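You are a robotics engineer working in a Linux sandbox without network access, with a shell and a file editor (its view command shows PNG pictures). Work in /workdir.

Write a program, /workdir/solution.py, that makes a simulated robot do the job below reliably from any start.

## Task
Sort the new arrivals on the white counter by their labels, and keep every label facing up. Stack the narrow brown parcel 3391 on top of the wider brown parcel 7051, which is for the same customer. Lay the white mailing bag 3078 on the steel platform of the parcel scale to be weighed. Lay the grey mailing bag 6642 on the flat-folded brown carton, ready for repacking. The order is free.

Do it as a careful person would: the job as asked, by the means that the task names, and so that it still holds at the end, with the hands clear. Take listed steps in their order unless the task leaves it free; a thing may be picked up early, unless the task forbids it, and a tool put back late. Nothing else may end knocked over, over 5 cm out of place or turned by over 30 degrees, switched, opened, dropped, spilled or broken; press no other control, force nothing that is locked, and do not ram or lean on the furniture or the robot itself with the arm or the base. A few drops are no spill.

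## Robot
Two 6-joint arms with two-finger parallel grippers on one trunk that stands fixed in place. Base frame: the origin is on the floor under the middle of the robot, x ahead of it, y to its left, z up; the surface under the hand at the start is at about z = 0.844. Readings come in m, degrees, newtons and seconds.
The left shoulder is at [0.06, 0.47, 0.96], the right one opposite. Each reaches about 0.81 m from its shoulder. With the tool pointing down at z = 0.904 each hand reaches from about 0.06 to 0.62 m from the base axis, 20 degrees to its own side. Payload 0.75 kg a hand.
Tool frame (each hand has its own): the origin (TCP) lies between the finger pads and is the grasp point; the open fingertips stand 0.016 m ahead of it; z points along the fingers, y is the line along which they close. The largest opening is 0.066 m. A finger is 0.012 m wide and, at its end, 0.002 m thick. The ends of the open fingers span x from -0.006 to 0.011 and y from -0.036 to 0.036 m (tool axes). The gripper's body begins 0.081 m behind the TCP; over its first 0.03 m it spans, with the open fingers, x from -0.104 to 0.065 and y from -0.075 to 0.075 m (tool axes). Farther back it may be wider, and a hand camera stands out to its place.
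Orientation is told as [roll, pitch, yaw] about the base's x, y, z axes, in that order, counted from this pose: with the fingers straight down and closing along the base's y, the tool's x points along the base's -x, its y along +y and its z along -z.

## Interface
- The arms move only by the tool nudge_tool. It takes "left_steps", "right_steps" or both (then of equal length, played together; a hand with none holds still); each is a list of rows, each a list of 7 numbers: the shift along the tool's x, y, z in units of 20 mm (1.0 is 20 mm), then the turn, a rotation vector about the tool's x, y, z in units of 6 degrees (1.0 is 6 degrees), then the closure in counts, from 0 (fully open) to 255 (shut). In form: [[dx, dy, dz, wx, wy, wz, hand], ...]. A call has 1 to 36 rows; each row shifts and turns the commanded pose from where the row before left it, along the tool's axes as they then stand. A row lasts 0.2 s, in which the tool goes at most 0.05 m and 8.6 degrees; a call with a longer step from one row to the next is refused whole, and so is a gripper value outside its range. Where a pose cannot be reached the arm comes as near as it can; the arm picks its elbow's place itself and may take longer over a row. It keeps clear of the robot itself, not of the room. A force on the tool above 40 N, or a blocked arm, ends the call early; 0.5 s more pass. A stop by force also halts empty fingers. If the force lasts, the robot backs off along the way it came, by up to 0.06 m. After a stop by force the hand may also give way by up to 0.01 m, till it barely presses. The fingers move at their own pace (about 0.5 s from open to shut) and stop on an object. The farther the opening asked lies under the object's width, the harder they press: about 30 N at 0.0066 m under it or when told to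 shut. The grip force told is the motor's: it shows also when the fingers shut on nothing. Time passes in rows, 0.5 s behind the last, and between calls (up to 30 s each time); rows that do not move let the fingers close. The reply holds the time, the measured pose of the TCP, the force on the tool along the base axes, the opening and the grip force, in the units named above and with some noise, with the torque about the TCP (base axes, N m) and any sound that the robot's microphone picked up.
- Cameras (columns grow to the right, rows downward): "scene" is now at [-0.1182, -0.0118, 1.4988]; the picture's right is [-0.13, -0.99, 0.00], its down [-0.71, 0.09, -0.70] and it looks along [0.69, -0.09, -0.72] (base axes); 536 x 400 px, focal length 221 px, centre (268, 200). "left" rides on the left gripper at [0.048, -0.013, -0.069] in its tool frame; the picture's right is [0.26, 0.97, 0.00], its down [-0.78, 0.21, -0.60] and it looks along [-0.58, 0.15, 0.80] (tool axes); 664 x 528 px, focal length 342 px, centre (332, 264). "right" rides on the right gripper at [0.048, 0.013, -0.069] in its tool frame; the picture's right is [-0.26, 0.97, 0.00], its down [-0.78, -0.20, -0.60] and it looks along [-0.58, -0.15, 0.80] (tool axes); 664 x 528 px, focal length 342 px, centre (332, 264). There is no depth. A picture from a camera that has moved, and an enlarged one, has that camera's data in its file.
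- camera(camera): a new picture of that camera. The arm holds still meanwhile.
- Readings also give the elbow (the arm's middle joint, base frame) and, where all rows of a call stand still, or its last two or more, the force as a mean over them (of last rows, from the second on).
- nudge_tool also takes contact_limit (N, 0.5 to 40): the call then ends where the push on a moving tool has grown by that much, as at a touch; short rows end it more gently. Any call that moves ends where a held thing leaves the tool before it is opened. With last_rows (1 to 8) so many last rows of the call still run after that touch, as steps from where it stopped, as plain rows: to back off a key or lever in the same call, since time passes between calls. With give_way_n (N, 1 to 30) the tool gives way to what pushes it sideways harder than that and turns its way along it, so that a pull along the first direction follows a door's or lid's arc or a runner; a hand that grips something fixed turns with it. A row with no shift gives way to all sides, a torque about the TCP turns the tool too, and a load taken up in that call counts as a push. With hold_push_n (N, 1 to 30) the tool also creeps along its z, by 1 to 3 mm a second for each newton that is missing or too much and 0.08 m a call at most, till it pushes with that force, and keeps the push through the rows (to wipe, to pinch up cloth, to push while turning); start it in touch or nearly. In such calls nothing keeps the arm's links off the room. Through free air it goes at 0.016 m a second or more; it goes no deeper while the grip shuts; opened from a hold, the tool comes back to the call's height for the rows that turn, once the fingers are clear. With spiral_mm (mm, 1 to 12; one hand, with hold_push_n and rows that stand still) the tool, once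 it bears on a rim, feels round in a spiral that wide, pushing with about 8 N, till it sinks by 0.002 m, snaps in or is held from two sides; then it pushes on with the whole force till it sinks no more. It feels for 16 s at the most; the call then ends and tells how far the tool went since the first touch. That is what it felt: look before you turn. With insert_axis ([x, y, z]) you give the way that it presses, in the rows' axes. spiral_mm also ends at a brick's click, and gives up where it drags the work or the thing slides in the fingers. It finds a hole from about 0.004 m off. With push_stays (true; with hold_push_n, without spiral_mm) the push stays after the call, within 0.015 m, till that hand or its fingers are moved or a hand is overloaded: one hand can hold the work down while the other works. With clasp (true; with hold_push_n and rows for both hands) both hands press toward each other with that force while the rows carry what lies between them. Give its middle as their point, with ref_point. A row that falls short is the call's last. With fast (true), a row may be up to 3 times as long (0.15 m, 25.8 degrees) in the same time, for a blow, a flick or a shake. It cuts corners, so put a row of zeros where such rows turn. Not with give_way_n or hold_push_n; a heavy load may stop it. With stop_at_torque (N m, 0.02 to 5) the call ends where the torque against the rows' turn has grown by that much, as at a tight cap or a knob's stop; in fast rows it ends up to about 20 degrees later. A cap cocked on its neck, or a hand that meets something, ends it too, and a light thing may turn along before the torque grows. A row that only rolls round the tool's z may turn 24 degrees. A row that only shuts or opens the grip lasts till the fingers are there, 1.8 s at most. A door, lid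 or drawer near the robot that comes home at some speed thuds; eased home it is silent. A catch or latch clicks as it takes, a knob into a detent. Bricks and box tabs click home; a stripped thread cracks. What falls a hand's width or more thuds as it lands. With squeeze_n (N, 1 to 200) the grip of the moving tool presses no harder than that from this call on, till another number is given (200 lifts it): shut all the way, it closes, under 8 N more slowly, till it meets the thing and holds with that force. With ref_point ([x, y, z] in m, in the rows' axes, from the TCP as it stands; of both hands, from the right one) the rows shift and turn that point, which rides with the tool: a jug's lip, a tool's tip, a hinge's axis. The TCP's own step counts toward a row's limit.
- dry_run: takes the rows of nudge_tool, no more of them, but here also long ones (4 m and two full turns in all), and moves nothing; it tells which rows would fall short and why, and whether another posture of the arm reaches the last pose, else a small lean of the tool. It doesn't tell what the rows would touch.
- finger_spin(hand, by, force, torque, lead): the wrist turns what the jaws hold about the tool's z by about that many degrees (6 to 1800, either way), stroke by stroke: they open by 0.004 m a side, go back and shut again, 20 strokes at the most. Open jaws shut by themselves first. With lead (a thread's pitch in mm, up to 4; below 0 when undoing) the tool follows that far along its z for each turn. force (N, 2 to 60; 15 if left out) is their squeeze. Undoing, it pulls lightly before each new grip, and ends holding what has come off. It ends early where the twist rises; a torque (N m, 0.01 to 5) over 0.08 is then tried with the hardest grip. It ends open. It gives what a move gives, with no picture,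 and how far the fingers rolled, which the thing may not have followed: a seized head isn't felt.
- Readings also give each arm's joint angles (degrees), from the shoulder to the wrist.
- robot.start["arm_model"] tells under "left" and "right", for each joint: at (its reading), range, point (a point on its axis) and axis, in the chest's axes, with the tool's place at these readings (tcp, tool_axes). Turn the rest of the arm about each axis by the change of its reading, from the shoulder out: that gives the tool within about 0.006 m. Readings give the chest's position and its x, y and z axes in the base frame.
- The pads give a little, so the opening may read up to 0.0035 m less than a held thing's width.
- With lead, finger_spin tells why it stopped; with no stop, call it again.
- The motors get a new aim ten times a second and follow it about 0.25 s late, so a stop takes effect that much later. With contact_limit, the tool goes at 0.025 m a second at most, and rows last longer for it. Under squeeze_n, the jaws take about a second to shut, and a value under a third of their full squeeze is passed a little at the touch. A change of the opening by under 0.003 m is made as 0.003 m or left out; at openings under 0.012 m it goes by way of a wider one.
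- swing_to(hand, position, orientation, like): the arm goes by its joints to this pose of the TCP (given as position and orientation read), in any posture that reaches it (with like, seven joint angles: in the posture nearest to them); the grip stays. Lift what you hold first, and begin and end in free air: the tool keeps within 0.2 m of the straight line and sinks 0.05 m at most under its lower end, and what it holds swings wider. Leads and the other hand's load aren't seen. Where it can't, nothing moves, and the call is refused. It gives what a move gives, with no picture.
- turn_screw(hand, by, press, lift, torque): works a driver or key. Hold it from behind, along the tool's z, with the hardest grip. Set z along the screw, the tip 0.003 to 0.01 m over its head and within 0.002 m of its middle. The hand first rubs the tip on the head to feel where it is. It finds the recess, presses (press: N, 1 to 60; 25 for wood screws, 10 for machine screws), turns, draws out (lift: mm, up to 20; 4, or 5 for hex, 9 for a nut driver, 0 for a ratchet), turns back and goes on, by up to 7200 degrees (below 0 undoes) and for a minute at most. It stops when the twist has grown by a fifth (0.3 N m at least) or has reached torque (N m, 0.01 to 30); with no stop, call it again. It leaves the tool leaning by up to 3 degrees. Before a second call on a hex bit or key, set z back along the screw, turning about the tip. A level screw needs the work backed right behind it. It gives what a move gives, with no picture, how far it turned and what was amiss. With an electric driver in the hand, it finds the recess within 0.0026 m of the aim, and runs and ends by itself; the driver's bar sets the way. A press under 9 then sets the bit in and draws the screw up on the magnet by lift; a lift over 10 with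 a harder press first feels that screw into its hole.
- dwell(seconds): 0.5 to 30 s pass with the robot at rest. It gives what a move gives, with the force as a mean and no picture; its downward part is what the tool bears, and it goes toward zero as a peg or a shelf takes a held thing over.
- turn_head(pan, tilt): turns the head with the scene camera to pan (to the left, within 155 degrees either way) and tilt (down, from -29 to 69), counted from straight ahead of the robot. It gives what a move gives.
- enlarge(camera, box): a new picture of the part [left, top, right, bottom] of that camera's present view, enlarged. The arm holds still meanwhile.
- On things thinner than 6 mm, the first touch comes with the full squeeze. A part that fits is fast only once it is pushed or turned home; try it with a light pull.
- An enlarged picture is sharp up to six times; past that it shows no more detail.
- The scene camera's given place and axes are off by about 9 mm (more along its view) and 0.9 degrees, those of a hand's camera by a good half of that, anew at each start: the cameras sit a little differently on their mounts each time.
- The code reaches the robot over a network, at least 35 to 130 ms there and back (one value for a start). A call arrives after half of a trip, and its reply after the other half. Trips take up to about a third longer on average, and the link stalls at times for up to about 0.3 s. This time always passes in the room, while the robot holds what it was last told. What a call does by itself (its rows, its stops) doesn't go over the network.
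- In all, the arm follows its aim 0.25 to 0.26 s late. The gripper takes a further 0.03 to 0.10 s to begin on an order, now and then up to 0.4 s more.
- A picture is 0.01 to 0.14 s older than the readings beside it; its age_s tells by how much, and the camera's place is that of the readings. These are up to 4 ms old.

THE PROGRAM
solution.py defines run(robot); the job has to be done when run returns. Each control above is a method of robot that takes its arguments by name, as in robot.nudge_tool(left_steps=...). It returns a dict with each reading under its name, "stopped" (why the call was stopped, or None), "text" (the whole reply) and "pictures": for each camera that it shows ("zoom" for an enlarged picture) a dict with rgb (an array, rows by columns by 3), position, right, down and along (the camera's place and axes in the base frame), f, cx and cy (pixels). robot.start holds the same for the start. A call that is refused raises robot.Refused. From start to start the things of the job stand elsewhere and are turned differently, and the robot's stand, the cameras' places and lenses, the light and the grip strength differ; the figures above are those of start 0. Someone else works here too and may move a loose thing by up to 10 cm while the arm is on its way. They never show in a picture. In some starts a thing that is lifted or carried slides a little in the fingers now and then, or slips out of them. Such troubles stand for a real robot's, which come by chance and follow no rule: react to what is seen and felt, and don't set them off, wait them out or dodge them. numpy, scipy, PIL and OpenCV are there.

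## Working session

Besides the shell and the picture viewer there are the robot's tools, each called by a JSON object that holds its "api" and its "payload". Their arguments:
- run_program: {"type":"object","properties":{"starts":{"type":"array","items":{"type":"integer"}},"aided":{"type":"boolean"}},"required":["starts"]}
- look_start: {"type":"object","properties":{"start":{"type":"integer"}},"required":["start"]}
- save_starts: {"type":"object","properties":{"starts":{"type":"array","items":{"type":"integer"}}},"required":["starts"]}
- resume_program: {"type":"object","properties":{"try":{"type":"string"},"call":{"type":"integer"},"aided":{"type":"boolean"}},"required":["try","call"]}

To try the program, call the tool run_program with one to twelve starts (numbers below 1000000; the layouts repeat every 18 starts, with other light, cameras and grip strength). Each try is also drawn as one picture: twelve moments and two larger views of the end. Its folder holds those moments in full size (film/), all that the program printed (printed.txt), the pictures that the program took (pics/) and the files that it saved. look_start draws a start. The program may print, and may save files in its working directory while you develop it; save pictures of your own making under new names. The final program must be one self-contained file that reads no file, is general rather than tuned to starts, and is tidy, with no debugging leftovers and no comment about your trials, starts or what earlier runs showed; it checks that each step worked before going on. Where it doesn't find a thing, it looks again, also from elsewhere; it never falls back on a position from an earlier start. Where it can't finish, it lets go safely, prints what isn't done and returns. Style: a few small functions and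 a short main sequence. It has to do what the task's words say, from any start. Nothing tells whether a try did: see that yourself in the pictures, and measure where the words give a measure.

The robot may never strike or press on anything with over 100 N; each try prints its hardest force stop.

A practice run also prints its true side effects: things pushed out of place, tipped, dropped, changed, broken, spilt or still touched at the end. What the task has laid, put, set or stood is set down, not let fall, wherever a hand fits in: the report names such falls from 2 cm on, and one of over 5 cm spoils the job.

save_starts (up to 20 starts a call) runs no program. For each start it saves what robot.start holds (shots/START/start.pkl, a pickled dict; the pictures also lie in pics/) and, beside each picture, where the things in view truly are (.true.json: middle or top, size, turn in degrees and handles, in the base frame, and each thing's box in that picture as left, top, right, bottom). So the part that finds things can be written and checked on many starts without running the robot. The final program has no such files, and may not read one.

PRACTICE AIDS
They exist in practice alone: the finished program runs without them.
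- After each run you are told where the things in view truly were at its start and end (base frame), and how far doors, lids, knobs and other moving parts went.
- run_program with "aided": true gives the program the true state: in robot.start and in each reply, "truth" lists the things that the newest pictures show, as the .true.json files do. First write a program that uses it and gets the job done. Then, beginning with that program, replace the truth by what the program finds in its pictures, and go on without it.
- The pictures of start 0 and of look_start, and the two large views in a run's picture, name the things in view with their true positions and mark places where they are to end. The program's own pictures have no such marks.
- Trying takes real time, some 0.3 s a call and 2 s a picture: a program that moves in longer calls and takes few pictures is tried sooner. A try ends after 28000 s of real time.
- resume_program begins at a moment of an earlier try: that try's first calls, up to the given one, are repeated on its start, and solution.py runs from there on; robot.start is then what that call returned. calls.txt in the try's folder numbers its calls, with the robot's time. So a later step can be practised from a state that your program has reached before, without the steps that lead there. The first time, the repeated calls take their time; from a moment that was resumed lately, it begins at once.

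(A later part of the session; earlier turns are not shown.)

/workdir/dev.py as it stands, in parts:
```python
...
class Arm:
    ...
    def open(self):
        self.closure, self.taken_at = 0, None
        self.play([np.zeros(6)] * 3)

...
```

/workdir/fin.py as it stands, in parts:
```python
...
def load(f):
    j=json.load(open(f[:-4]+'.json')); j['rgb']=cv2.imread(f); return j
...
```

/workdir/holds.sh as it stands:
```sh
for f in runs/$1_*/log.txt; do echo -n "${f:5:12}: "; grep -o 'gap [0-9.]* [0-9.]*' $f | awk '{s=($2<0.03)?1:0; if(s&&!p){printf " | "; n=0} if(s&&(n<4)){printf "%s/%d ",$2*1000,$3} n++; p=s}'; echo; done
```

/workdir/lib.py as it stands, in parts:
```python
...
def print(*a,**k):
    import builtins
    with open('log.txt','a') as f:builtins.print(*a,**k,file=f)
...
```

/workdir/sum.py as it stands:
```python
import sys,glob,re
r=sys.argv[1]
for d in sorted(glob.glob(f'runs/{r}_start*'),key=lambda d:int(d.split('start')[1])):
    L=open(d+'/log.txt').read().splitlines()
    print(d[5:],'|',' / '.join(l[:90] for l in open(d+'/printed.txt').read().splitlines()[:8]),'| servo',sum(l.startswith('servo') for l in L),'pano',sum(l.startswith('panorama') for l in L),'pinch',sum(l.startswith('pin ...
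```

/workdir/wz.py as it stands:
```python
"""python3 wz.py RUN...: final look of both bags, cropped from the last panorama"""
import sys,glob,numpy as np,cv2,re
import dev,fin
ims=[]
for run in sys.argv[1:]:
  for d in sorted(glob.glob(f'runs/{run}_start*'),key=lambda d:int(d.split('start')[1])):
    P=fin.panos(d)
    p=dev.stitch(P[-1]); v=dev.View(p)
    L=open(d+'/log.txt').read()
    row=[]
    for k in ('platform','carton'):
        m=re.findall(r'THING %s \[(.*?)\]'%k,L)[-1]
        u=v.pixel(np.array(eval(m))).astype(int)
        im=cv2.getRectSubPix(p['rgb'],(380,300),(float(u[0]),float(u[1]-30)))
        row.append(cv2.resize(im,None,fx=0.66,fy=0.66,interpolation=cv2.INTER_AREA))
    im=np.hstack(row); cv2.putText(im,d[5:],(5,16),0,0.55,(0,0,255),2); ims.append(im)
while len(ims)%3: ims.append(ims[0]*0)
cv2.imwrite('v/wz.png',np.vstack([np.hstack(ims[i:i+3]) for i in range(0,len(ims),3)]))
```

{"api": "run_program", "payload": {"starts": [108,109,110,111,112,113,114,115,116]}}

```text
start 108: the program ran to its end; ended at 234 s after 204 calls; force stops 0; side effects: none; picture: runs/035_start108/film.png
truly, at the start (base frame, m): parcel middle [0.368, -0.059, 0.881], turned 175.0 degrees; parcel middle [0.557, -0.042, 0.891], turned -128.0 degrees; mailing bag middle [0.624, 0.198, 0.854]; scale platform top [0.399, 0.23, 0.888], turned -90.0 degrees; mailing bag middle [0.641, -0.33, 0.857]; flat-folded carton middle [0.38, -0.37, 0.847], turned -90.0 degrees; scale tare key middle [0.254, 0.15, 0.877], slid to -0.0 (shut 0.0, open 0.002); parcel scale middle [0.37, 0.23, 0.866], turned -90.0 degrees; scale power switch middle [0.255, 0.315, 0.879], turned to 12.0 degrees (shut -12.0, open 12.0)
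truly, at the end (base frame, m): parcel middle [0.565, -0.039, 0.976], turned -135.0 degrees; parcel middle [0.557, -0.042, 0.891], turned -128.0 degrees; mailing bag middle [0.382, 0.235, 0.912]; scale platform top [0.399, 0.23, 0.888], turned -90.0 degrees; mailing bag middle [0.341, -0.367, 0.878]; flat-folded carton middle [0.38, -0.37, 0.847], turned -90.0 degrees; scale power switch middle [0.255, 0.315, 0.879], turned to 12.0 degrees (shut -12.0, open 12.0); parcel scale middle [0.37, 0.23, 0.866], turned -90.0 degrees; scale tare key middle [0.254, 0.15, 0.877], slid to -0.0 (shut 0.0, open 0.002)
truly, parts that move: scale tare key slides from 0 (shut) to 2 (open) mm: -0 at the start, -0 to -0 on the way, -0 at the end; scale power switch turns from -12 (shut) to 12 (open) degrees: 12 at the start, 12 to 12 on the way, 12 at the end
All sorted.

start 109: the program ran to its end; ended at 157 s after 130 calls; force stops 0; side effects: none; picture: runs/035_start109/film.png
truly, at the start (base frame, m): parcel middle [0.466, 0.11, 0.881], turned -46.0 degrees; parcel middle [0.679, 0.057, 0.891], turned -68.0 degrees; mailing bag middle [0.624, 0.298, 0.854]; scale platform top [0.399, 0.33, 0.888], turned -90.0 degrees; mailing bag middle [0.638, -0.232, 0.855]; flat-folded carton middle [0.396, -0.331, 0.847], turned -77.0 degrees; scale tare key middle [0.254, 0.25, 0.877], slid to -0.0 (shut 0.0, open 0.002); parcel scale middle [0.37, 0.33, 0.866], turned -90.0 degrees; scale power switch middle [0.255, 0.415, 0.879], turned to 12.0 degrees (shut -12.0, open 12.0)
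truly, at the end (base frame, m): parcel middle [0.683, 0.067, 0.976], turned -122.0 degrees; parcel middle [0.679, 0.057, 0.891], turned -68.0 degrees; mailing bag middle [0.38, 0.346, 0.915]; scale platform top [0.399, 0.33, 0.888], turned -90.0 degrees; mailing bag middle [0.355, -0.334, 0.879]; flat-folded carton middle [0.396, -0.331, 0.847], turned -77.0 degrees; scale power switch middle [0.255, 0.415, 0.879], turned to 12.0 degrees (shut -12.0, open 12.0); parcel scale middle [0.37, 0.33, 0.866], turned -90.0 degrees; scale tare key middle [0.254, 0.25, 0.877], slid to -0.0 (shut 0.0, open 0.002)
truly, parts that move: scale tare key slides from 0 (shut) to 2 (open) mm: -0 at the start, -0 to -0 on the way, -0 at the end; scale power switch turns from -12 (shut) to 12 (open) degrees: 12 at the start, 12 to 12 on the way, 12 at the end
All sorted.

start 110: the program ran to its end; ended at 218 s after 184 calls; force stops 0; side effects: none; picture: runs/035_start110/film.png
truly, at the start (base frame, m): parcel middle [0.309, -0.114, 0.881], turned 157.0 degrees; parcel middle [0.531, -0.09, 0.891], turned 164.0 degrees; mailing bag middle [0.624, 0.148, 0.854]; scale platform top [0.399, 0.18, 0.888], turned -90.0 degrees; mailing bag middle [0.638, -0.382, 0.855]; flat-folded carton middle [0.413, -0.419, 0.847], turned -85.0 degrees; scale tare key middle [0.254, 0.1, 0.877], slid to -0.0 (shut 0.0, open 0.002); parcel scale middle [0.37, 0.18, 0.866], turned -90.0 degrees; scale power switch middle [0.255, 0.265, 0.879], turned to 12.0 degrees (shut -12.0, open 12.0)
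truly, at the end (base frame, m): parcel middle [0.538, -0.089, 0.976], turned 165.0 degrees; parcel middle [0.531, -0.09, 0.891], turned 164.0 degrees; mailing bag middle [0.413, 0.183, 0.906]; scale platform top [0.399, 0.18, 0.888], turned -90.0 degrees; mailing bag middle [0.418, -0.399, 0.878]; flat-folded carton middle [0.413, -0.419, 0.847], turned -85.0 degrees; scale power switch middle [0.255, 0.265, 0.879], turned to 12.0 degrees (shut -12.0, open 12.0); parcel scale middle [0.37, 0.18, 0.866], turned -90.0 degrees; scale tare key middle [0.254, 0.1, 0.877], slid to -0.0 (shut 0.0, open 0.002)
truly, parts that move: scale tare key slides from 0 (shut) to 2 (open) mm: -0 at the start, -0 to -0 on the way, -0 at the end; scale power switch turns from -12 (shut) to 12 (open) degrees: 12 at the start, 12 to 12 on the way, 12 at the end
Not done: bag 6642 is not on the folded carton

start 111: the program ran to its end; ended at 230 s after 200 calls; force stops 1, the hardest at 44 N; side effects: none; picture: runs/035_start111/film.png
truly, at the start (base frame, m): parcel middle [0.308, 0.119, 0.881], turned -46.0 degrees; parcel middle [0.656, 0.138, 0.891], turned 90.0 degrees; mailing bag middle [0.624, 0.349, 0.854]; scale platform top [0.399, 0.38, 0.888], turned -90.0 degrees; mailing bag middle [0.639, -0.183, 0.854]; flat-folded carton middle [0.421, -0.277, 0.847], turned 114.0 degrees; scale tare key middle [0.254, 0.3, 0.877], slid to -0.0 (shut 0.0, open 0.002); parcel scale middle [0.37, 0.38, 0.866], turned -90.0 degrees; scale power switch middle [0.255, 0.465, 0.879], turned to 12.0 degrees (shut -12.0, open 12.0)
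truly, at the end (base frame, m): parcel middle [0.64, 0.13, 0.976], turned 70.0 degrees; parcel middle [0.656, 0.138, 0.891], turned 90.0 degrees; mailing bag middle [0.357, 0.391, 0.914]; scale platform top [0.399, 0.38, 0.888], turned -90.0 degrees; mailing bag middle [0.394, -0.305, 0.879]; flat-folded carton middle [0.42, -0.279, 0.847], turned 112.0 degrees; scale power switch middle [0.255, 0.465, 0.879], turned to 12.0 degrees (shut -12.0, open 12.0); parcel scale middle [0.37, 0.38, 0.866], turned -90.0 degrees; scale tare key middle [0.254, 0.3, 0.877], slid to -0.0 (shut 0.0, open 0.002)
truly, parts that move: scale tare key slides from 0 (shut) to 2 (open) mm: -0 at the start, -0 to -0 on the way, -0 at the end; scale power switch turns from -12 (shut) to 12 (open) degrees: 12 at the start, 12 to 12 on the way, 12 at the end
Looking again: stopped in row 3 (left hand): the force on the tool passed its limit at 44 N (the readings are from after the stop); the commanded pose is now the measured one
Looking again: stopped in row 3 (right hand): the held thing left the tool; the commanded pose is now the measured one
All sorted.

start 112: the program ran to its end; ended at 192 s after 157 calls; force stops 0; side effects: none; picture: runs/035_start112/film.png
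truly, at the start (base frame, m): parcel middle [0.396, -0.112, 0.881], turned 135.0 degrees; parcel middle [0.592, -0.085, 0.891], turned -172.0 degrees; mailing bag middle [0.624, 0.149, 0.854]; scale platform top [0.399, 0.18, 0.888], turned -90.0 degrees; mailing bag middle [0.641, -0.38, 0.857]; flat-folded carton middle [0.38, -0.42, 0.847], turned -90.0 degrees; scale tare key middle [0.254, 0.1, 0.877], slid to -0.0 (shut 0.0, open 0.002); parcel scale middle [0.37, 0.18, 0.866], turned -90.0 degrees; scale power switch middle [0.255, 0.265, 0.879], turned to 12.0 degrees (shut -12.0, open 12.0)
truly, at the end (base frame, m): parcel middle [0.595, -0.086, 0.976], turned 146.0 degrees; parcel middle [0.592, -0.085, 0.891], turned -172.0 degrees; mailing bag middle [0.412, 0.185, 0.909]; scale platform top [0.399, 0.18, 0.888], turned -90.0 degrees; mailing bag middle [0.36, -0.429, 0.881]; flat-folded carton middle [0.38, -0.42, 0.847], turned -90.0 degrees; scale power switch middle [0.255, 0.265, 0.879], turned to 12.0 degrees (shut -12.0, open 12.0); parcel scale middle [0.37, 0.18, 0.866], turned -90.0 degrees; scale tare key middle [0.254, 0.1, 0.877], slid to -0.0 (shut 0.0, open 0.002)
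truly, parts that move: scale tare key slides from 0 (shut) to 2 (open) mm: -0 at the start, -0 to -0 on the way, -0 at the end; scale power switch turns from -12 (shut) to 12 (open) degrees: 12 at the start, 12 to 12 on the way, 12 at the end
All sorted.

start 113: the program ran to its end; ended at 151 s after 134 calls; force stops 0; side effects: none; picture: runs/035_start113/film.png
truly, at the start (base frame, m): parcel middle [0.369, 0.084, 0.881], turned 74.0 degrees; parcel middle [0.651, 0.141, 0.891], turned 88.0 degrees; mailing bag middle [0.674, 0.348, 0.854]; scale platform top [0.449, 0.38, 0.888], turned -90.0 degrees; mailing bag middle [0.688, -0.182, 0.855]; flat-folded carton middle [0.46, -0.226, 0.847], turned -86.0 degrees; scale tare key middle [0.304, 0.3, 0.877], slid to -0.0 (shut 0.0, open 0.002); parcel scale middle [0.42, 0.38, 0.866], turned -90.0 degrees; scale power switch middle [0.305, 0.465, 0.879], turned to 12.0 degrees (shut -12.0, open 12.0)
truly, at the end (base frame, m): parcel middle [0.653, 0.143, 0.976], turned 61.0 degrees; parcel middle [0.651, 0.141, 0.891], turned 88.0 degrees; mailing bag middle [0.402, 0.38, 0.906]; scale platform top [0.449, 0.38, 0.888], turned -90.0 degrees; mailing bag middle [0.438, -0.219, 0.887]; flat-folded carton middle [0.46, -0.226, 0.847], turned -86.0 degrees; scale power switch middle [0.305, 0.465, 0.879], turned to 12.0 degrees (shut -12.0, open 12.0); scale tare key middle [0.304, 0.3, 0.877], slid to -0.0 (shut 0.0, open 0.002); parcel scale middle [0.42, 0.38, 0.866], turned -90.0 degrees
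truly, parts that move: scale tare key slides from 0 (shut) to 2 (open) mm: -0 at the start, -0 to -0 on the way, -0 at the end; scale power switch turns from -12 (shut) to 12 (open) degrees: 12 at the start, 12 to 12 on the way, 12 at the end
All sorted.

start 114: the program ran to its end; ended at 152 s after 130 calls; force stops 0; side effects: none; picture: runs/035_start114/film.png
truly, at the start (base frame, m): parcel middle [0.393, 0.126, 0.881], turned 58.0 degrees; parcel middle [0.66, 0.112, 0.891], turned 47.0 degrees; mailing bag middle [0.624, 0.349, 0.854]; scale platform top [0.399, 0.38, 0.888], turned -90.0 degrees; mailing bag middle [0.638, -0.182, 0.855]; flat-folded carton middle [0.394, -0.308, 0.847], turned -90.0 degrees; scale tare key middle [0.254, 0.3, 0.877], slid to -0.0 (shut 0.0, open 0.002); parcel scale middle [0.37, 0.38, 0.866], turned -90.0 degrees; scale power switch middle [0.255, 0.465, 0.879], turned to 12.0 degrees (shut -12.0, open 12.0)
truly, at the end (base frame, m): parcel middle [0.663, 0.118, 0.976], turned 59.0 degrees; parcel middle [0.66, 0.112, 0.891], turned 47.0 degrees; mailing bag middle [0.372, 0.389, 0.907]; scale platform top [0.399, 0.38, 0.888], turned -90.0 degrees; mailing bag middle [0.401, -0.308, 0.872]; flat-folded carton middle [0.394, -0.308, 0.847], turned -90.0 degrees; scale power switch middle [0.255, 0.465, 0.879], turned to 12.0 degrees (shut -12.0, open 12.0); parcel scale middle [0.37, 0.38, 0.866], turned -90.0 degrees; scale tare key middle [0.254, 0.3, 0.877], slid to -0.0 (shut 0.0, open 0.002)
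truly, parts that move: scale tare key slides from 0 (shut) to 2 (open) mm: -0 at the start, -0 to -0 on the way, -0 at the end; scale power switch turns from -12 (shut) to 12 (open) degrees: 12 at the start, 12 to 12 on the way, 12 at the end
All sorted.

start 115: the program ran to its end; ended at 144 s after 123 calls; force stops 0; side effects: none; picture: runs/035_start115/film.png
truly, at the start (base frame, m): parcel middle [0.403, 0.067, 0.881], turned -96.0 degrees; parcel middle [0.655, 0.071, 0.891], turned 1.0 degrees; mailing bag middle [0.624, 0.298, 0.854]; scale platform top [0.399, 0.33, 0.888], turned -90.0 degrees; mailing bag middle [0.638, -0.232, 0.855]; flat-folded carton middle [0.392, -0.323, 0.847], turned -94.0 degrees; scale tare key middle [0.254, 0.25, 0.877], slid to -0.0 (shut 0.0, open 0.002); parcel scale middle [0.37, 0.33, 0.866], turned -90.0 degrees; scale power switch middle [0.255, 0.415, 0.879], turned to 12.0 degrees (shut -12.0, open 12.0)
truly, at the end (base frame, m): parcel middle [0.653, 0.079, 0.976], turned -145.0 degrees; parcel middle [0.655, 0.071, 0.891], turned 1.0 degrees; mailing bag middle [0.343, 0.368, 0.914]; scale platform top [0.399, 0.33, 0.888], turned -90.0 degrees; mailing bag middle [0.356, -0.313, 0.876]; flat-folded carton middle [0.392, -0.323, 0.847], turned -94.0 degrees; scale power switch middle [0.255, 0.415, 0.879], turned to 12.0 degrees (shut -12.0, open 12.0); parcel scale middle [0.37, 0.33, 0.866], turned -90.0 degrees; scale tare key middle [0.254, 0.25, 0.877], slid to -0.0 (shut 0.0, open 0.002)
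truly, parts that move: scale tare key slides from 0 (shut) to 2 (open) mm: -0 at the start, -0 to -0 on the way, -0 at the end; scale power switch turns from -12 (shut) to 12 (open) degrees: 12 at the start, 12 to 12 on the way, 12 at the end
All sorted.

start 116: the program ran to its end; ended at 369 s after 320 calls; force stops 0; side effects: none; picture: runs/035_start116/film.png
truly, at the start (base frame, m): parcel middle [0.395, -0.016, 0.881], turned 44.0 degrees; parcel middle [0.619, -0.05, 0.891], turned 52.0 degrees; mailing bag middle [0.624, 0.198, 0.854]; scale platform top [0.399, 0.23, 0.888], turned -90.0 degrees; mailing bag middle [0.641, -0.33, 0.857]; flat-folded carton middle [0.38, -0.37, 0.847], turned -90.0 degrees; scale tare key middle [0.254, 0.15, 0.877], slid to -0.0 (shut 0.0, open 0.002); parcel scale middle [0.37, 0.23, 0.866], turned -90.0 degrees; scale power switch middle [0.255, 0.315, 0.879], turned to 12.0 degrees (shut -12.0, open 12.0)
truly, at the end (base frame, m): parcel middle [0.611, -0.042, 0.976], turned -66.0 degrees; parcel middle [0.619, -0.05, 0.891], turned 52.0 degrees; mailing bag middle [0.401, 0.229, 0.913]; scale platform top [0.399, 0.23, 0.888], turned -90.0 degrees; mailing bag middle [0.358, -0.378, 0.875]; flat-folded carton middle [0.38, -0.37, 0.847], turned -90.0 degrees; scale power switch middle [0.255, 0.315, 0.879], turned to 12.0 degrees (shut -12.0, open 12.0); parcel scale middle [0.37, 0.23, 0.866], turned -90.0 degrees; scale tare key middle [0.254, 0.15, 0.877], slid to -0.0 (shut 0.0, open 0.002)
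truly, parts that move: scale tare key slides from 0 (shut) to 2 (open) mm: -0 at the start, -0 to -0 on the way, -0 at the end; scale power switch turns from -12 (shut) to 12 (open) degrees: 12 at the start, 12 to 12 on the way, 12 at the end
Looking again: the fingers would not line up with the narrow parcel
Looking again: the fingers would not line up with the narrow parcel
Looking again: stopped in row 4 (right hand): the held thing left the tool; the commanded pose is now the measured one
Looking again: a finger landed on the narrow parcel
All sorted.
```

```bash
cd /workdir && python3 sum.py 035; sh holds.sh 035 2>/dev/null || bash holds.sh 035; python3 wz.py 035
```

```text
035_start108 | All sorted. | servo 5 pano 9 pinch 3 maxF 33
035_start109 | All sorted. | servo 4 pano 4 pinch 2 maxF 39
035_start110 | Not done: bag 6642 is not on the folded carton | servo 4 pano 7 pinch 3 maxF 33
035_start111 | Looking again: stopped in row 3 (left hand): the force on the tool passed its limit at 44  / Looking again: stopped in row 3 (right hand): the held thing left the tool; the commanded  / All sorted. | servo 10 pano 6 pinch 3 maxF 31
035_start112 | All sorted. | servo 3 pano 5 pinch 3 maxF 33
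035_start113 | All sorted. | servo 4 pano 5 pinch 2 maxF 35
035_start114 | All sorted. | servo 4 pano 4 pinch 2 maxF 37
035_start115 | All sorted. | servo 4 pano 4 pinch 2 maxF 34
035_start116 | Looking again: the fingers would not line up with the narrow parcel / Looking again: the fingers would not line up with the narrow parcel / Looking again: stopped in row 4 (right hand): the held thing left the tool; the commanded  / Looking again: a finger landed on the narrow parcel / All sorted. | servo 28 pano 9 pinch 3 maxF 33
035_start108:  | 12.9/18 12/17 11.7/19 11.4/19  | 9.6/17 4.2/17 3.6/18 3.6/18  | 10.5/17 11.7/22 11.7/21 11.7/21 
035_start109:  | 21.3/18 2.7/18 1.5/19 1.5/18  | 15.6/19 15.2/18 15.2/18 14.8/18 
035_start110:  | 18.9/15 12.7/15 10.9/15 10.6/14  | 11.8/14 11.8/14 11.7/16 11.7/17  | 13.7/16 12.4/15 12.4/16 12.4/15 
035_start111:  | 23.6/17 20.9/19 20.9/18 20.3/19  | 27.7/17 15/9 0/26  | 12.2/18 10.1/17 9.1/17 9.3/17 
035_start112:  | 14/16 13.3/19 13.3/19 13.3/20  | 13.3/16 9.7/18 8.6/19 8.6/19  | 1.2/29 1.6/20 1.2/20 1.6/20 
035_start113:  | 13.2/15 11/16 11/16 11/16  | 1.8/18 1.8/17 1.8/17 1.8/18 
035_start114:  | 12.9/18 12.4/18 12.2/18 10.9/18  | 15.1/17 13.8/17 12.9/17 12.1/17 
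035_start115:  | 13.5/17 1.5/17 1.7/17 1.7/18  | 13.1/12 11.8/19 11.8/19 11.8/19 
035_start116:  | 22/0  | 13.6/18 13.3/18 13.3/18 13.3/17  | 7.7/18 1.5/25 1.5/25 1.5/24  | 14.6/15 12.7/19 12.1/17 11.5/16 
```

View /workdir/v/wz.png

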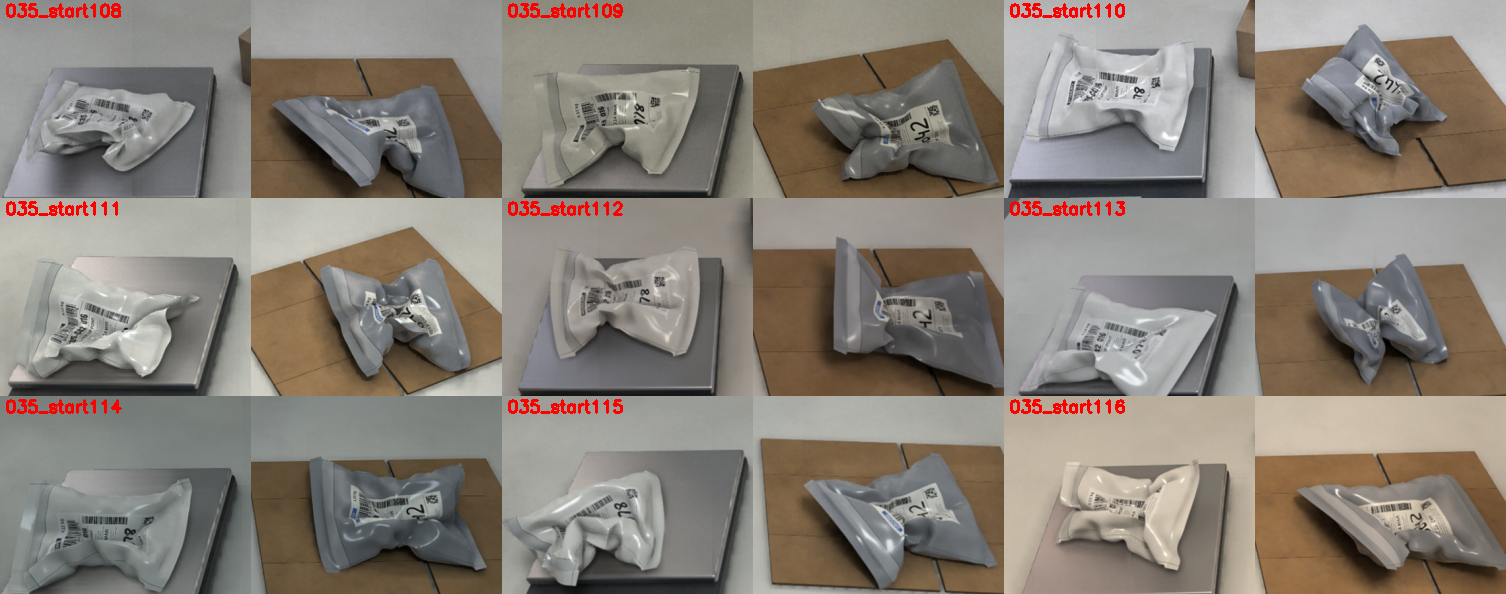

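```bash
cd /workdir && for k in 108 110 111 113 115; do echo == $k; grep -E '^(bag|target|THING (white|grey|platform|carton)|pinch|narrow by|SETBACK|panorama)' runs/035_start$k/log.txt | cut -c1-150 | awk '!/THING/ || !seen[$2 substr($3,1,5) substr($4,1,5)]++' | grep -v '^panorama' | head -32; done
```

```text
== 108
THING carton [0.367, -0.3596, 0.85] 90.527
THING platform [0.3807, 0.2494, 0.888] 89.9404
THING white [0.61, 0.218, 0.866] 90.0
THING grey [0.6373, -0.3143, 0.866] 93.5763
narrow by hand [0.3705, -0.0611, 0.9198] survey [0.3549, -0.0457, 0.918] glance [0.3548, -0.0456, 0.918] -94.4717
THING carton [0.3828, -0.3746, 0.85] 90.5436
THING platform [0.3965, 0.2338, 0.888] 89.9224
THING white [0.624, 0.202, 0.866] 90.0
THING grey [0.6525, -0.3292, 0.866] 92.4896
pinch -90.0 (np.float64(0.15), np.float64(-89.99999999999999), 9)
bag [0.624, 0.202, 0.866] glance [0.62, 0.1832, 0.866] 90.0
bag [0.624, 0.202, 0.866] hand [0.6261, 0.2048, 0.866] 90.0
target [0.3965, 0.2338, 0.888] glance [0.3937, 0.2302, 0.888] 90.1071
THING platform [0.3959, 0.2355, 0.888] 90.5785
THING white [0.321, 0.2564, 0.93] 90.0
pinch -90.0 (np.float64(0.0), np.float64(-90.00000000000001), 0)
bag [0.321, 0.2564, 0.93] glance [0.3246, 0.2505, 0.93] 90.0
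bag [0.321, 0.2564, 0.93] hand [0.3281, 0.2606, 0.93] 90.0
target [0.3959, 0.2355, 0.888] glance [0.4015, 0.2329, 0.888] 88.9973
THING white [0.3619, 0.2375, 0.93] 90.0
pinch 91.2454 (np.float64(0.0), np.float64(91.24538576602937), 0)
bag [0.6527, -0.3291, 0.866] glance [0.6494, -0.3168, 0.866] 91.2454
bag [0.6527, -0.3291, 0.866] hand [0.6442, -0.324, 0.866] 91.2454
target [0.3827, -0.3755, 0.85] glance [0.3798, -0.3766, 0.85] 90.3485
THING platform [0.3965, 0.2343, 0.888] 90.0669
THING white [0.3647, 0.2366, 0.93] 90.0
THING grey [0.3609, -0.3761, 0.886] 91.2454
== 110
THING carton [0.4503, -0.4071, 0.85] -83.4956
THING platform [0.4214, 0.1904, 0.888] 90.6103
THING white [0.65, 0.162, 0.866] 90.0
THING grey [0.68, -0.367, 0.866] 90.0
narrow by hand [0.3153, -0.1143, 0.9211] survey [0.3374, -0.1029, 0.918] glance [0.3375, -0.1031, 0.918] -113.8189
THING carton [0.4284, -0.4185, 0.85] 96.5496
THING platform [0.3993, 0.1791, 0.888] 90.5952
THING white [0.628, 0.151, 0.866] 90.0
THING grey [0.658, -0.379, 0.866] 90.0
pinch -90.0 (np.float64(0.4), np.float64(-90.00000000000001), 24)
bag [0.628, 0.151, 0.866] glance [0.6313, 0.1342, 0.866] 90.0
bag [0.628, 0.151, 0.866] hand [0.621, 0.152, 0.866] 90.0
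target [0.3993, 0.1791, 0.888] glance [0.3994, 0.1792, 0.888] 90.6958
THING white [0.32, 0.1879, 0.93] 90.0
pinch -90.0 (np.float64(0.0), np.float64(-89.99999999999999), 0)
bag [0.32, 0.1879, 0.93] glance [0.3256, 0.1625, 0.93] 90.0
bag [0.32, 0.1879, 0.93] hand [0.3283, 0.2137, 0.93] 90.0
target [0.3992, 0.1791, 0.888] glance [0.3993, 0.1789, 0.888] 90.5843
THING white [0.3987, 0.1758, 0.93] 90.0
pinch 90.0 (np.float64(0.0), np.float64(89.99999999999999), 0)
bag [0.658, -0.379, 0.866] glance [0.658, -0.356, 0.866] 90.0
bag [0.658, -0.379, 0.866] hand [0.635, -0.371, 0.866] 90.0
target [0.4281, -0.4187, 0.85] glance [0.4277, -0.4188, 0.85] -83.6576
THING grey None
== 111
THING carton [0.4137, -0.2848, 0.85] 113.5388
THING platform [0.3967, 0.3792, 0.888] 89.1118
THING white [0.625, 0.343, 0.866] 90.0
THING grey [0.6367, -0.1913, 0.866] 92.3373
SETBACK stopped in row 3 (left hand): the force on the tool passed its limit at 44 N (the readings are from after the stop); the commanded pose is now
THING platform [0.3969, 0.3789, 0.888] 89.103
THING white [0.6236, 0.3424, 0.866] 86.6335
narrow by hand [0.296, 0.0942, 0.9275] survey [0.2987, 0.1008, 0.918] glance [0.2988, 0.1003, 0.918] 45.2868
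THING carton [0.4109, -0.2915, 0.85] 113.4745
THING platform [0.394, 0.3727, 0.888] 89.1237
THING white [0.623, 0.336, 0.866] 90.0
pinch -90.0 (np.float64(0.0), np.float64(-89.99999999999999), 0)
bag [0.623, 0.336, 0.866] glance [0.6264, 0.3105, 0.866] 90.0
bag [0.623, 0.336, 0.866] hand [0.622, 0.342, 0.866] 90.0
target [0.394, 0.3727, 0.888] glance [0.3943, 0.3728, 0.888] 89.1588
THING white [0.3427, 0.3822, 0.93] 90.0
pinch 92.4896 (np.float64(0.2679287569859232), np.float64(92.48959493637085), 15)
bag [0.6329, -0.1987, 0.866] glance [0.632, -0.185, 0.866] 92.4896
bag [0.6329, -0.1987, 0.866] hand [0.641, -0.214, 0.866] 92.4896
SETBACK stopped in row 3 (right hand): the held thing left the tool; the commanded pose is now the measured one
THING carton [0.4084, -0.2931, 0.85] 112.8318
THING grey [0.5503, -0.212, 0.886] 92.4896
pinch 92.4896 (np.float64(0.0), np.float64(92.48959493637085), 0)
bag [0.5503, -0.212, 0.886] glance [0.5576, -0.1966, 0.886] 92.4896
bag [0.5503, -0.212, 0.886] hand [0.5605, -0.2032, 0.886] 92.4896
target [0.4084, -0.2931, 0.85] glance [0.4101, -0.2929, 0.85] -67.6323
THING white [0.344, 0.3817, 0.93] 90.0
THING grey [0.3889, -0.3218, 0.886] 92.4896
== 113
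THING carton [0.4469, -0.2234, 0.85] 94.1125
THING platform [0.4346, 0.3915, 0.888] 89.5204
THING white [0.661, 0.356, 0.866] 90.0
THING grey [0.6777, -0.1774, 0.866] 92.2026
narrow by hand [0.3814, 0.0862, 0.918] survey [0.358, 0.0899, 0.918] glance None
THING carton [0.4703, -0.2272, 0.85] -85.8946
THING platform [0.458, 0.3879, 0.888] 89.5369
THING white [0.683, 0.352, 0.866] 90.0
THING grey [0.7018, -0.1814, 0.866] 92.2906
pinch -90.0 (np.float64(0.5808621963568645), np.float64(-89.99999999999999), 27)
bag [0.683, 0.352, 0.866] glance [0.684, 0.344, 0.866] 90.0
bag [0.683, 0.352, 0.866] hand [0.672, 0.348, 0.866] 90.0
target [0.458, 0.3879, 0.888] glance [0.4581, 0.388, 0.888] 89.5916
THING white [0.4016, 0.3807, 0.93] 90.0
pinch 92.2906 (np.float64(1.7), np.float64(72.29064893722534), 42)
bag [0.7017, -0.1814, 0.866] glance [0.701, -0.165, 0.866] 92.2906
bag [0.7017, -0.1814, 0.866] hand [0.7042, -0.1652, 0.866] 92.2906
target [0.4702, -0.2271, 0.85] glance [0.4706, -0.227, 0.85] 274.2957
THING grey [0.4516, -0.2204, 0.886] 92.2906
== 115
THING carton [0.4196, -0.3347, 0.85] 86.7086
THING platform [0.4156, 0.3158, 0.888] 90.2864
THING white [0.636, 0.284, 0.866] 90.0
THING grey [0.6669, -0.2414, 0.866] 92.3859
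narrow by hand [0.4067, 0.08, 0.9126] survey [0.4221, 0.0565, 0.918] glance None
THING carton [0.4041, -0.3111, 0.85] 86.7893
THING platform [0.4002, 0.3392, 0.888] 90.2516
THING white [0.621, 0.307, 0.866] 90.0
THING grey [0.652, -0.217, 0.866] 90.0
pinch -90.0 (np.float64(0.0), np.float64(-89.99999999999999), 0)
bag [0.621, 0.307, 0.866] glance [0.622, 0.293, 0.866] 90.0
bag [0.621, 0.307, 0.866] hand [0.621, 0.306, 0.866] 90.0
target [0.4002, 0.3392, 0.888] glance [0.4004, 0.3395, 0.888] 90.3791
THING white [0.3621, 0.3548, 0.93] 90.0
pinch 90.0 (np.float64(0.4), np.float64(90.00000000000001), 24)
bag [0.652, -0.217, 0.866] glance [0.652, -0.191, 0.866] 90.0
bag [0.652, -0.217, 0.866] hand [0.641, -0.2102, 0.866] 90.0
target [0.4042, -0.3111, 0.85] glance [0.4042, -0.3112, 0.85] 86.7188
THING platform [0.4, 0.3396, 0.888] 90.3043
THING white [0.3689, 0.3621, 0.93] 90.0
THING grey [0.3709, -0.3045, 0.886] 90.0
```

```bash
cd /workdir && awk '/^pinch 92/{p=1} p{print}' runs/035_start113/log.txt | cut -c1-170 | head -32; grep -h '^pinch' runs/034_start2{4017,5007,6015}/log.txt; python3 - <<'E'
import json,glob
for k in range(18):
    j=json.load(open(f'shots/{k}/pics/000_scene.true.json'));j=j if isinstance(j,list) else j.get('things',j)
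    print(k,[(o['centre'][2],o['top_z']) for o in j if o['name']=='mailing bag'],end=' ')
E
```

```text
pinch 92.2906 (np.float64(1.7), np.float64(72.29064893722534), 42)
  r 113.5 aim [0.6367, -0.1977, 0.986] err [0.1, -3.8, 1.2] [0.5, 0.5, -0.6] F [-30.1, -8.5, -6.6] gap 0.066 0.1 q [15, 45, 0, 44, 37, 70, -63]  
look [4.8273, 1.4799, 3.4099]
  r 115.2 aim [0.6525, -0.1934, 0.916] err [-0.7, -0.6, 1.0] [0.4, 0.9, -0.2] F [-28.9, -8.3, -0.9] gap 0.066 0.1 q [15, 52, 0, 43, 39, 65, -68]  
glance [-0.0002, -0.0037, 0.0253]
  patch [0.7031, -0.1572, 0.866] 1467 0.6907 0.6918 -0.0758
bag [0.7017, -0.1814, 0.866] glance [0.701, -0.165, 0.866] 92.2906
look [4.7992, 1.2563, 3.6264]
  patch [0.7034, -0.1606, 0.866] 2756 0.671 0.6951 -0.0626
  patch [0.7113, 0.0953, 0.866] 1592 0.4916 1.2194 -0.1737
bag [0.7017, -0.1814, 0.866] hand [0.7042, -0.1652, 0.866] 92.2906
  r 116.6 aim [0.6463, -0.1958, 0.951] err [0.2, 0.8, -21.7] [0.3, 1.9, -0.0] F [32.3, 8.9, -0.8] gap 0.066 0.2 q [15, 51, 0, 43, 39, 67, -66]  
  r 117.7 aim [0.6536, -0.1938, 0.916] err [-1.5, 0.2, 1.2] [0.5, 0.5, 0.0] F [-17.1, -4.8, 1.1] gap 0.066 0.2 q [15, 52, 0, 44, 39, 64, -68]  
  r 119.3 aim [0.6556, -0.1933, 0.869] err [2.9, 2.7, 15.9] [1.4, -0.5, -0.3] F [8.1, 0.9, 10.7] gap 0.066 0.1 q [15, 55, 0, 45, 42, 60, -72]  
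  r 120.0 aim [0.6556, -0.1933, 0.865] err [3.6, 3.6, 20.5] [1.9, -0.6, -0.5] F [5.8, 0.6, 11.5] gap 0.066 0.1 q [15, 55, 0, 45, 42, 60, -72]  
  r 120.8 aim [0.6556, -0.1933, 0.861] err [4.2, 3.6, 23.2] [2.6, -0.5, -1.0] F [20.7, 3.7, 15.2] gap 0.066 0.3 q [15, 55, 0, 46, 43, 59, -73]  
  r 121.6 aim [0.6556, -0.1933, 0.857] err [5.5, 2.8, 27.1] [2.6, -0.8, -1.1] F [-5.5, -3.2, 15.5] gap 0.066 0.6 q [15, 55, 0, 46, 43, 59, -73]  
  r 125.2 aim [0.6556, -0.1933, 0.857] err [4.1, 5.2, 19.7] [2.0, -1.2, -0.0] F [7.9, 2.8, 12.0] gap 0.0018 18.7 q [15, 56, 0, 46, 43, 59, -74]  
  r 128.8 aim [0.6216, -0.2024, 1.03] err [2.0, 1.4, -31.2] [0.2, 3.1, 0.1] F [-2.1, 0.7, -10.5] gap 0.0018 17.9 q [15, 44, 0, 44, 37, 73, -61]  
glance [-0.0002, -0.0037, 0.0253]
  r 131.2 aim [0.4716, -0.2369, 1.02] err [3.1, -1.2, -11.3] [0.4, 1.8, 0.0] F [18.3, 3.4, 0.0] gap 0.0018 17.7 q [15, 9, 0, 98, 43, 57, -76]  
glance [-0.0002, -0.0037, 0.0253]
find_box 0.36 0.85 [0.4696, -0.2266, 0.8512, 0.0, 0.0, 274.2957] 0.8263
target [0.4702, -0.2271, 0.85] glance [0.4706, -0.227, 0.85] 274.2957
  r 133.1 aim [0.4616, -0.2373, 0.98] err [0.3, -1.9, -5.5] [0.5, 1.2, -0.1] F [12.7, 3.1, -0.8] gap 0.0018 18.6 q [16, 9, 0, 106, 47, 51, -82]  
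  r 135.5 aim [0.3786, -0.2406, 0.928] err [4.8, -0.1, -1.3] [0.5, 0.7, -0.1] F [15.2, 3.2, -3.6] gap 0.0015 18.1 q [18, 5, 0, 120, 50, 51, -81]  
  r 136.8 aim [0.4046, -0.2396, 0.89] err [-3.3, 0.5, 5.2] [0.8, 0.3, 0.2] F [-13.4, -2.9, 4.9] gap 0.0015 17.8 q [17, 12, 0, 118, 54, 48, -88]  
  r 138.4 aim [0.4046, -0.2396, 0.89] err [-2.1, 0.0, 3.5] [1.0, 0.1, 0.3] F [-10.6, -3.0, 3.0] gap 0.066 0.0 q [17, 12, 0, 118, 54, 48, -89]  
  r 139.9 aim [0.4046, -0.2396, 1.01] err [-0.5, -0.1, -12.8] [0.4, 1.7, 0.0] F [-0.9, 0.0, -9.6] gap 0.066 0.1 q [17, 3, 0, 108, 43, 62, -69]  
  l 140.7 aim [0.27, 0.47, 1.12] err [1.2, 0.9, -5.7] [-1.2, 0.9, -0.1] F [1.9, 0.0, -8.4] gap 0.066 0.0 q [-1, -26, 0, 105, 1, 102, -1]  
  r 144.2 aim [0.27, -0.47, 1.12] err [0.6, 1.2, -6.0] [1.6, 1.1, 0.5] F [0.7, 1.2, -9.9] gap 0.066 0.0 q [-1, -26, 0, 105, 2, 102, -1]  
panorama [0.4702, -0.2272, 0.8501, 0.0, 0.0, -85.8341] 0.906 [-0.0001, -0.0037, 0.0252]
pinch -93.8228 (np.float64(0.0), np.float64(-93.82283699655777), 0)
pinch 92.2954 (np.float64(1.1), np.float64(82.2954373894561), 36)
pinch -93.6829 (np.float64(0.00029236999614656867), np.float64(-93.68292342399704), 0)
pinch 92.2906 (np.float64(1.1676369915323925), np.float64(82.29061004263855), 39)
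pinch -93.6829 (np.float64(0.4575632755077862), np.float64(-93.68292342399704), 6)
pinch 92.2906 (np.float64(1.4285216120875788), np.float64(82.29061004263855), 45)
0 [(0.854, 0.866), (0.857, 0.879)] 1 [(0.854, 0.866), (0.855, 0.869)] 2 [(0.854, 0.866), (0.855, 0.869)] 3 [(0.854, 0.866), (0.854, 0.868)] 4 [(0.854, 0.866), (0.857, 0.879)] 5 [(0.854, 0.866), (0.855, 0.869)] 6 [(0.854, 0.866), (0.855, 0.869)] 7 [(0.854, 0.866), (0.855, 0.869)] 8 [(0.854, 0.866), (0.857, 0.879)] 9 [(0.854, 0.866), (0.855, 0.869)] 10 [(0.854, 0.866), (0.855, 0.868)] 11 [(0.854, 0.866), (0.857, 0.879)] 12 [(0.854, 0.866), (0.855, 0.869)] 13 [(0.854, 0.866), (0.855, 0.869)] 14 [(0.854, 0.866), (0.855, 0.869)] 15 [(0.854, 0.866), (0.855, 0.869)] 16 [(0.854, 0.866), (0.855, 0.869)] 17 [(0.854, 0.866), (0.855, 0.868)] 
```

```bash
cd /workdir && grep -E '^(servo|plan|SETBACK|narrow by|THING narrow|THING wide|wide)' runs/035_start116/log.txt | cut -c1-170 | head -60; echo; awk '/SETBACK stopped in row 3 \(left/{exit} {print}' runs/035_start111/log.txt | tail -12 | cut -c1-200
```

```text
THING narrow [0.3848, -0.0225, 0.918] 135.7351
THING wide [0.6046, -0.0531, 0.938] 143.3205
plan (np.float64(1.2132893163002143), 'right', np.float64(135.73513006898204), 40)
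servo [0.3941, -0.0232, 0.9228, 5.2307, 0.6447, 132.8661] 0.5801 error [14.8813, -13.2496, -36.4382]
servo [0.3964, -0.0215, 0.9229, 6.5082, 0.1048, 132.8775] 0.5651 error [-1.2075, -7.3663, -12.8421]
servo [0.3987, -0.0216, 0.9232, 6.3083, 0.558, 133.5967] 0.5111 error [-3.3381, -5.2962, 2.6226]
servo [0.3986, -0.0222, 0.9235, 6.6652, 0.5453, 133.8497] 0.5353 error [-2.062, -5.7524, -0.1547]
servo [0.3973, -0.021, 0.9235, 4.6044, 0.5464, 133.7405] 0.5225 error [0.3415, -5.4831, -0.1442]
servo [0.3984, -0.0219, 0.9233, 6.2607, 0.6139, 133.3951] 0.529 error [-0.7016, -5.9274, 0.3648]
servo [0.3986, -0.0223, 0.9237, 6.9955, 0.6052, 133.5552] 0.534 error [-1.1412, -5.7513, -1.8873]
servo [0.3981, -0.0218, 0.9234, 6.2216, 0.5599, 133.484] 0.536 error [-0.3858, -4.3506, -1.141]
SETBACK the fingers would not line up with the narrow parcel
THING narrow [0.3848, -0.0226, 0.918] 135.6325
THING wide [0.6047, -0.0534, 0.938] 143.4752
plan (np.float64(1.209773398789799), 'right', np.float64(135.63254397703858), 40)
servo [0.3924, -0.0218, 0.9213, 0.5623, 0.1482, 132.7535] 0.5962 error [16.2877, -7.4189, -38.0918]
servo [0.3964, -0.0216, 0.9227, 7.3191, 0.0078, 132.795] 0.5604 error [-2.8568, -3.3284, -13.4715]
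servo [0.3965, -0.0205, 0.9229, 3.7047, -0.0767, 134.305] 0.4796 error [-2.0416, -4.027, 4.8365]
servo [0.3974, -0.0211, 0.923, 5.5088, 0.3252, 133.5486] 0.527 error [-0.5118, -4.3307, 0.2704]
servo [0.3966, -0.021, 0.9235, 5.161, 0.424, 133.8385] 0.5411 error [0.1898, -3.1366, -3.2396]
servo [0.3973, -0.0218, 0.9236, 3.9514, 0.9348, 134.5997] 0.517 error [-0.9491, -3.0184, 1.6038]
servo [0.3979, -0.0218, 0.9233, 6.8097, 0.4919, 133.5701] 0.5318 error [-1.3085, -4.3673, -0.707]
servo [0.397, -0.0212, 0.923, 4.6009, 0.6289, 133.989] 0.5257 error [-0.1524, -3.0817, -0.0723]
SETBACK the fingers would not line up with the narrow parcel
THING narrow [0.385, -0.0229, 0.918] 135.9903
THING wide [0.6045, -0.0532, 0.938] 143.3545
plan (np.float64(1.219530654029834), 'right', np.float64(135.99028358399306), 40)
servo [0.3932, -0.0228, 0.9219, 3.0181, 0.0688, 132.9806] 0.5804 error [13.7903, -10.3313, -38.1728]
servo [0.3943, -0.0201, 0.9219, 4.2175, -0.4716, 132.9787] 0.5698 error [1.0165, -0.5411, -14.7648]
servo [0.3974, -0.0208, 0.9229, 6.2949, 0.3532, 133.2008] 0.5058 error [-2.4534, -1.0309, 1.196]
servo [0.3964, -0.0205, 0.9232, 3.6485, -0.2023, 134.3062] 0.495 error [-0.2797, -0.9222, 3.4239]
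narrow by hand [0.3967, -0.0202, 0.9232] survey [0.385, -0.0229, 0.918] glance [0.3855, -0.0234, 0.918] 135.8735
SETBACK stopped in row 4 (right hand): the held thing left the tool; the commanded pose is now the measured one
THING narrow [0.3948, -0.0282, 0.918] 136.4647
THING wide [0.6165, -0.0507, 0.938] 143.3691
plan (np.float64(1.3440276474318726), 'right', np.float64(136.46471072472974), 45)
servo [0.3915, -0.0307, 0.9239, 6.5907, 0.4124, 133.8862] 0.5664 error [19.8269, -11.5561, -40.8073]
servo [0.3941, -0.0283, 0.923, 6.2266, 0.1296, 133.7839] 0.5009 error [-0.2942, -1.2602, -11.3758]
servo [0.3943, -0.0285, 0.9239, 4.3229, -0.4255, 135.0773] 0.5 error [-0.9553, 2.4342, -3.3423]
servo [0.3945, -0.0284, 0.9236, 3.9084, -0.4167, 135.27] 0.5064 error [-1.5416, 0.9135, 1.9963]
narrow by hand [0.3949, -0.0281, 0.9234] survey [0.3948, -0.0282, 0.918] glance [0.3958, -0.0291, 0.918] 136.3713
SETBACK a finger landed on the narrow parcel
THING narrow [0.3949, -0.0283, 0.918] 136.4747
THING wide [0.6166, -0.0507, 0.938] 143.3296
plan (np.float64(1.3450265484681945), 'right', np.float64(136.47470237748996), 45)
servo [0.3924, -0.0318, 0.9241, 6.934, 0.2423, 134.096] 0.5692 error [18.3654, -11.52, -39.7642]
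servo [0.3946, -0.0294, 0.9231, 7.0597, 0.1884, 133.6834] 0.5102 error [-0.6976, -2.9089, -12.7687]
servo [0.3927, -0.0276, 0.9231, 3.5725, -0.9551, 134.1541] 0.4967 error [1.4158, 3.4028, -1.803]
servo [0.3945, -0.0284, 0.9236, 4.4404, -0.4204, 135.1811] 0.4957 error [-0.6974, 0.1809, 1.9772]
narrow by hand [0.3949, -0.028, 0.9235] survey [0.3949, -0.0283, 0.918] glance [0.3949, -0.0288, 0.918] 136.1746
wide [0.6166, -0.0504, 0.938] glance [0.6167, -0.0512, 0.938] 142.3957
THING narrow [0.6082, -0.0416, 1.012] 27.159
THING wide [0.6184, -0.0496, 0.938] -37.8592
THING narrow [0.6086, -0.0415, 1.012] 27.0819
THING wide [0.6186, -0.0496, 0.938] -37.8004
THING narrow [0.6085, -0.0417, 1.012] 27.254
THING wide [0.6184, -0.0496, 0.938] -37.8776
THING narrow [0.6086, -0.0414, 1.012] 27.1155
THING wide [0.6184, -0.0496, 0.938] -37.8319

look [4.0702, -2.337, -2.567]
servo [0.2837, 0.0733, 0.9125, -11.6148, -12.2946, 59.6104] 0.3802 error [17.0077, -1.3268, -5.2043]
  l 28.6 aim [0.2869, 0.0892, 0.9665] err [0.7, 1.0, -8.5] [0.7, 0.4, 0.0] F [-3.3, 3.1, -7.0] gap 0.0659 0.1 q [44, 14, 0, 99, 38, 65, -102]  
  l 29.7 aim [0.2869, 0.0892, 0.9315] err [2.9, -0.7, 14.6] [-1.0, -0.4, 0.4] F [6.4, 0.5, 17.3] gap 0.0659 0.0 q [44, 14, 0, 101, 40, 61, -105]  
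look [4.1604, -2.5581, -2.1069]
servo [0.2824, 0.0693, 0.9084, -13.9817, -15.7784, 62.7121] 0.3945 error [5.6903, -2.4347, -10.8374]
  l 30.8 aim [0.2821, 0.0853, 0.9557] err [1.2, 1.7, -7.4] [0.6, 0.5, 0.2] F [-2.7, 3.4, -6.8] gap 0.0659 0.0 q [45, 14, 0, 100, 39, 63, -102]  
  l 32.0 aim [0.2821, 0.0853, 0.9207] err [3.2, -3.2, 24.9] [-2.1, -0.3, 1.2] F [6.9, 2.1, 28.9] gap 0.0659 0.2 q [45, 14, 0, 102, 42, 60, -105]  
look [4.1453, -2.1755, -2.39]
servo [0.28, 0.0635, 0.9074, -14.5187, -16.2518, 64.8403] 0.3969 error [4.473, -1.8874, -12.0238]
  l 33.0 aim [0.2785, 0.082, 0.9437] err [4.7, 1.4, 2.6] [-0.6, -0.1, 1.1] F [-1.6, 4.1, 3.8] gap 0.0657 0.0 q [45, 14, 0, 102, 40, 61, -103]  
  l 34.5 aim [0.2785, 0.082, 0.9087] err [7.1, -4.8, 39.1] [-3.3, -0.6, 2.0] F [-2.0, 5.2, 3.3] gap 0.0659 0.0 q [45, 14, 0, 102, 43, 58, -105] stopped in row 3 (left hand): the force on the tool pass
```

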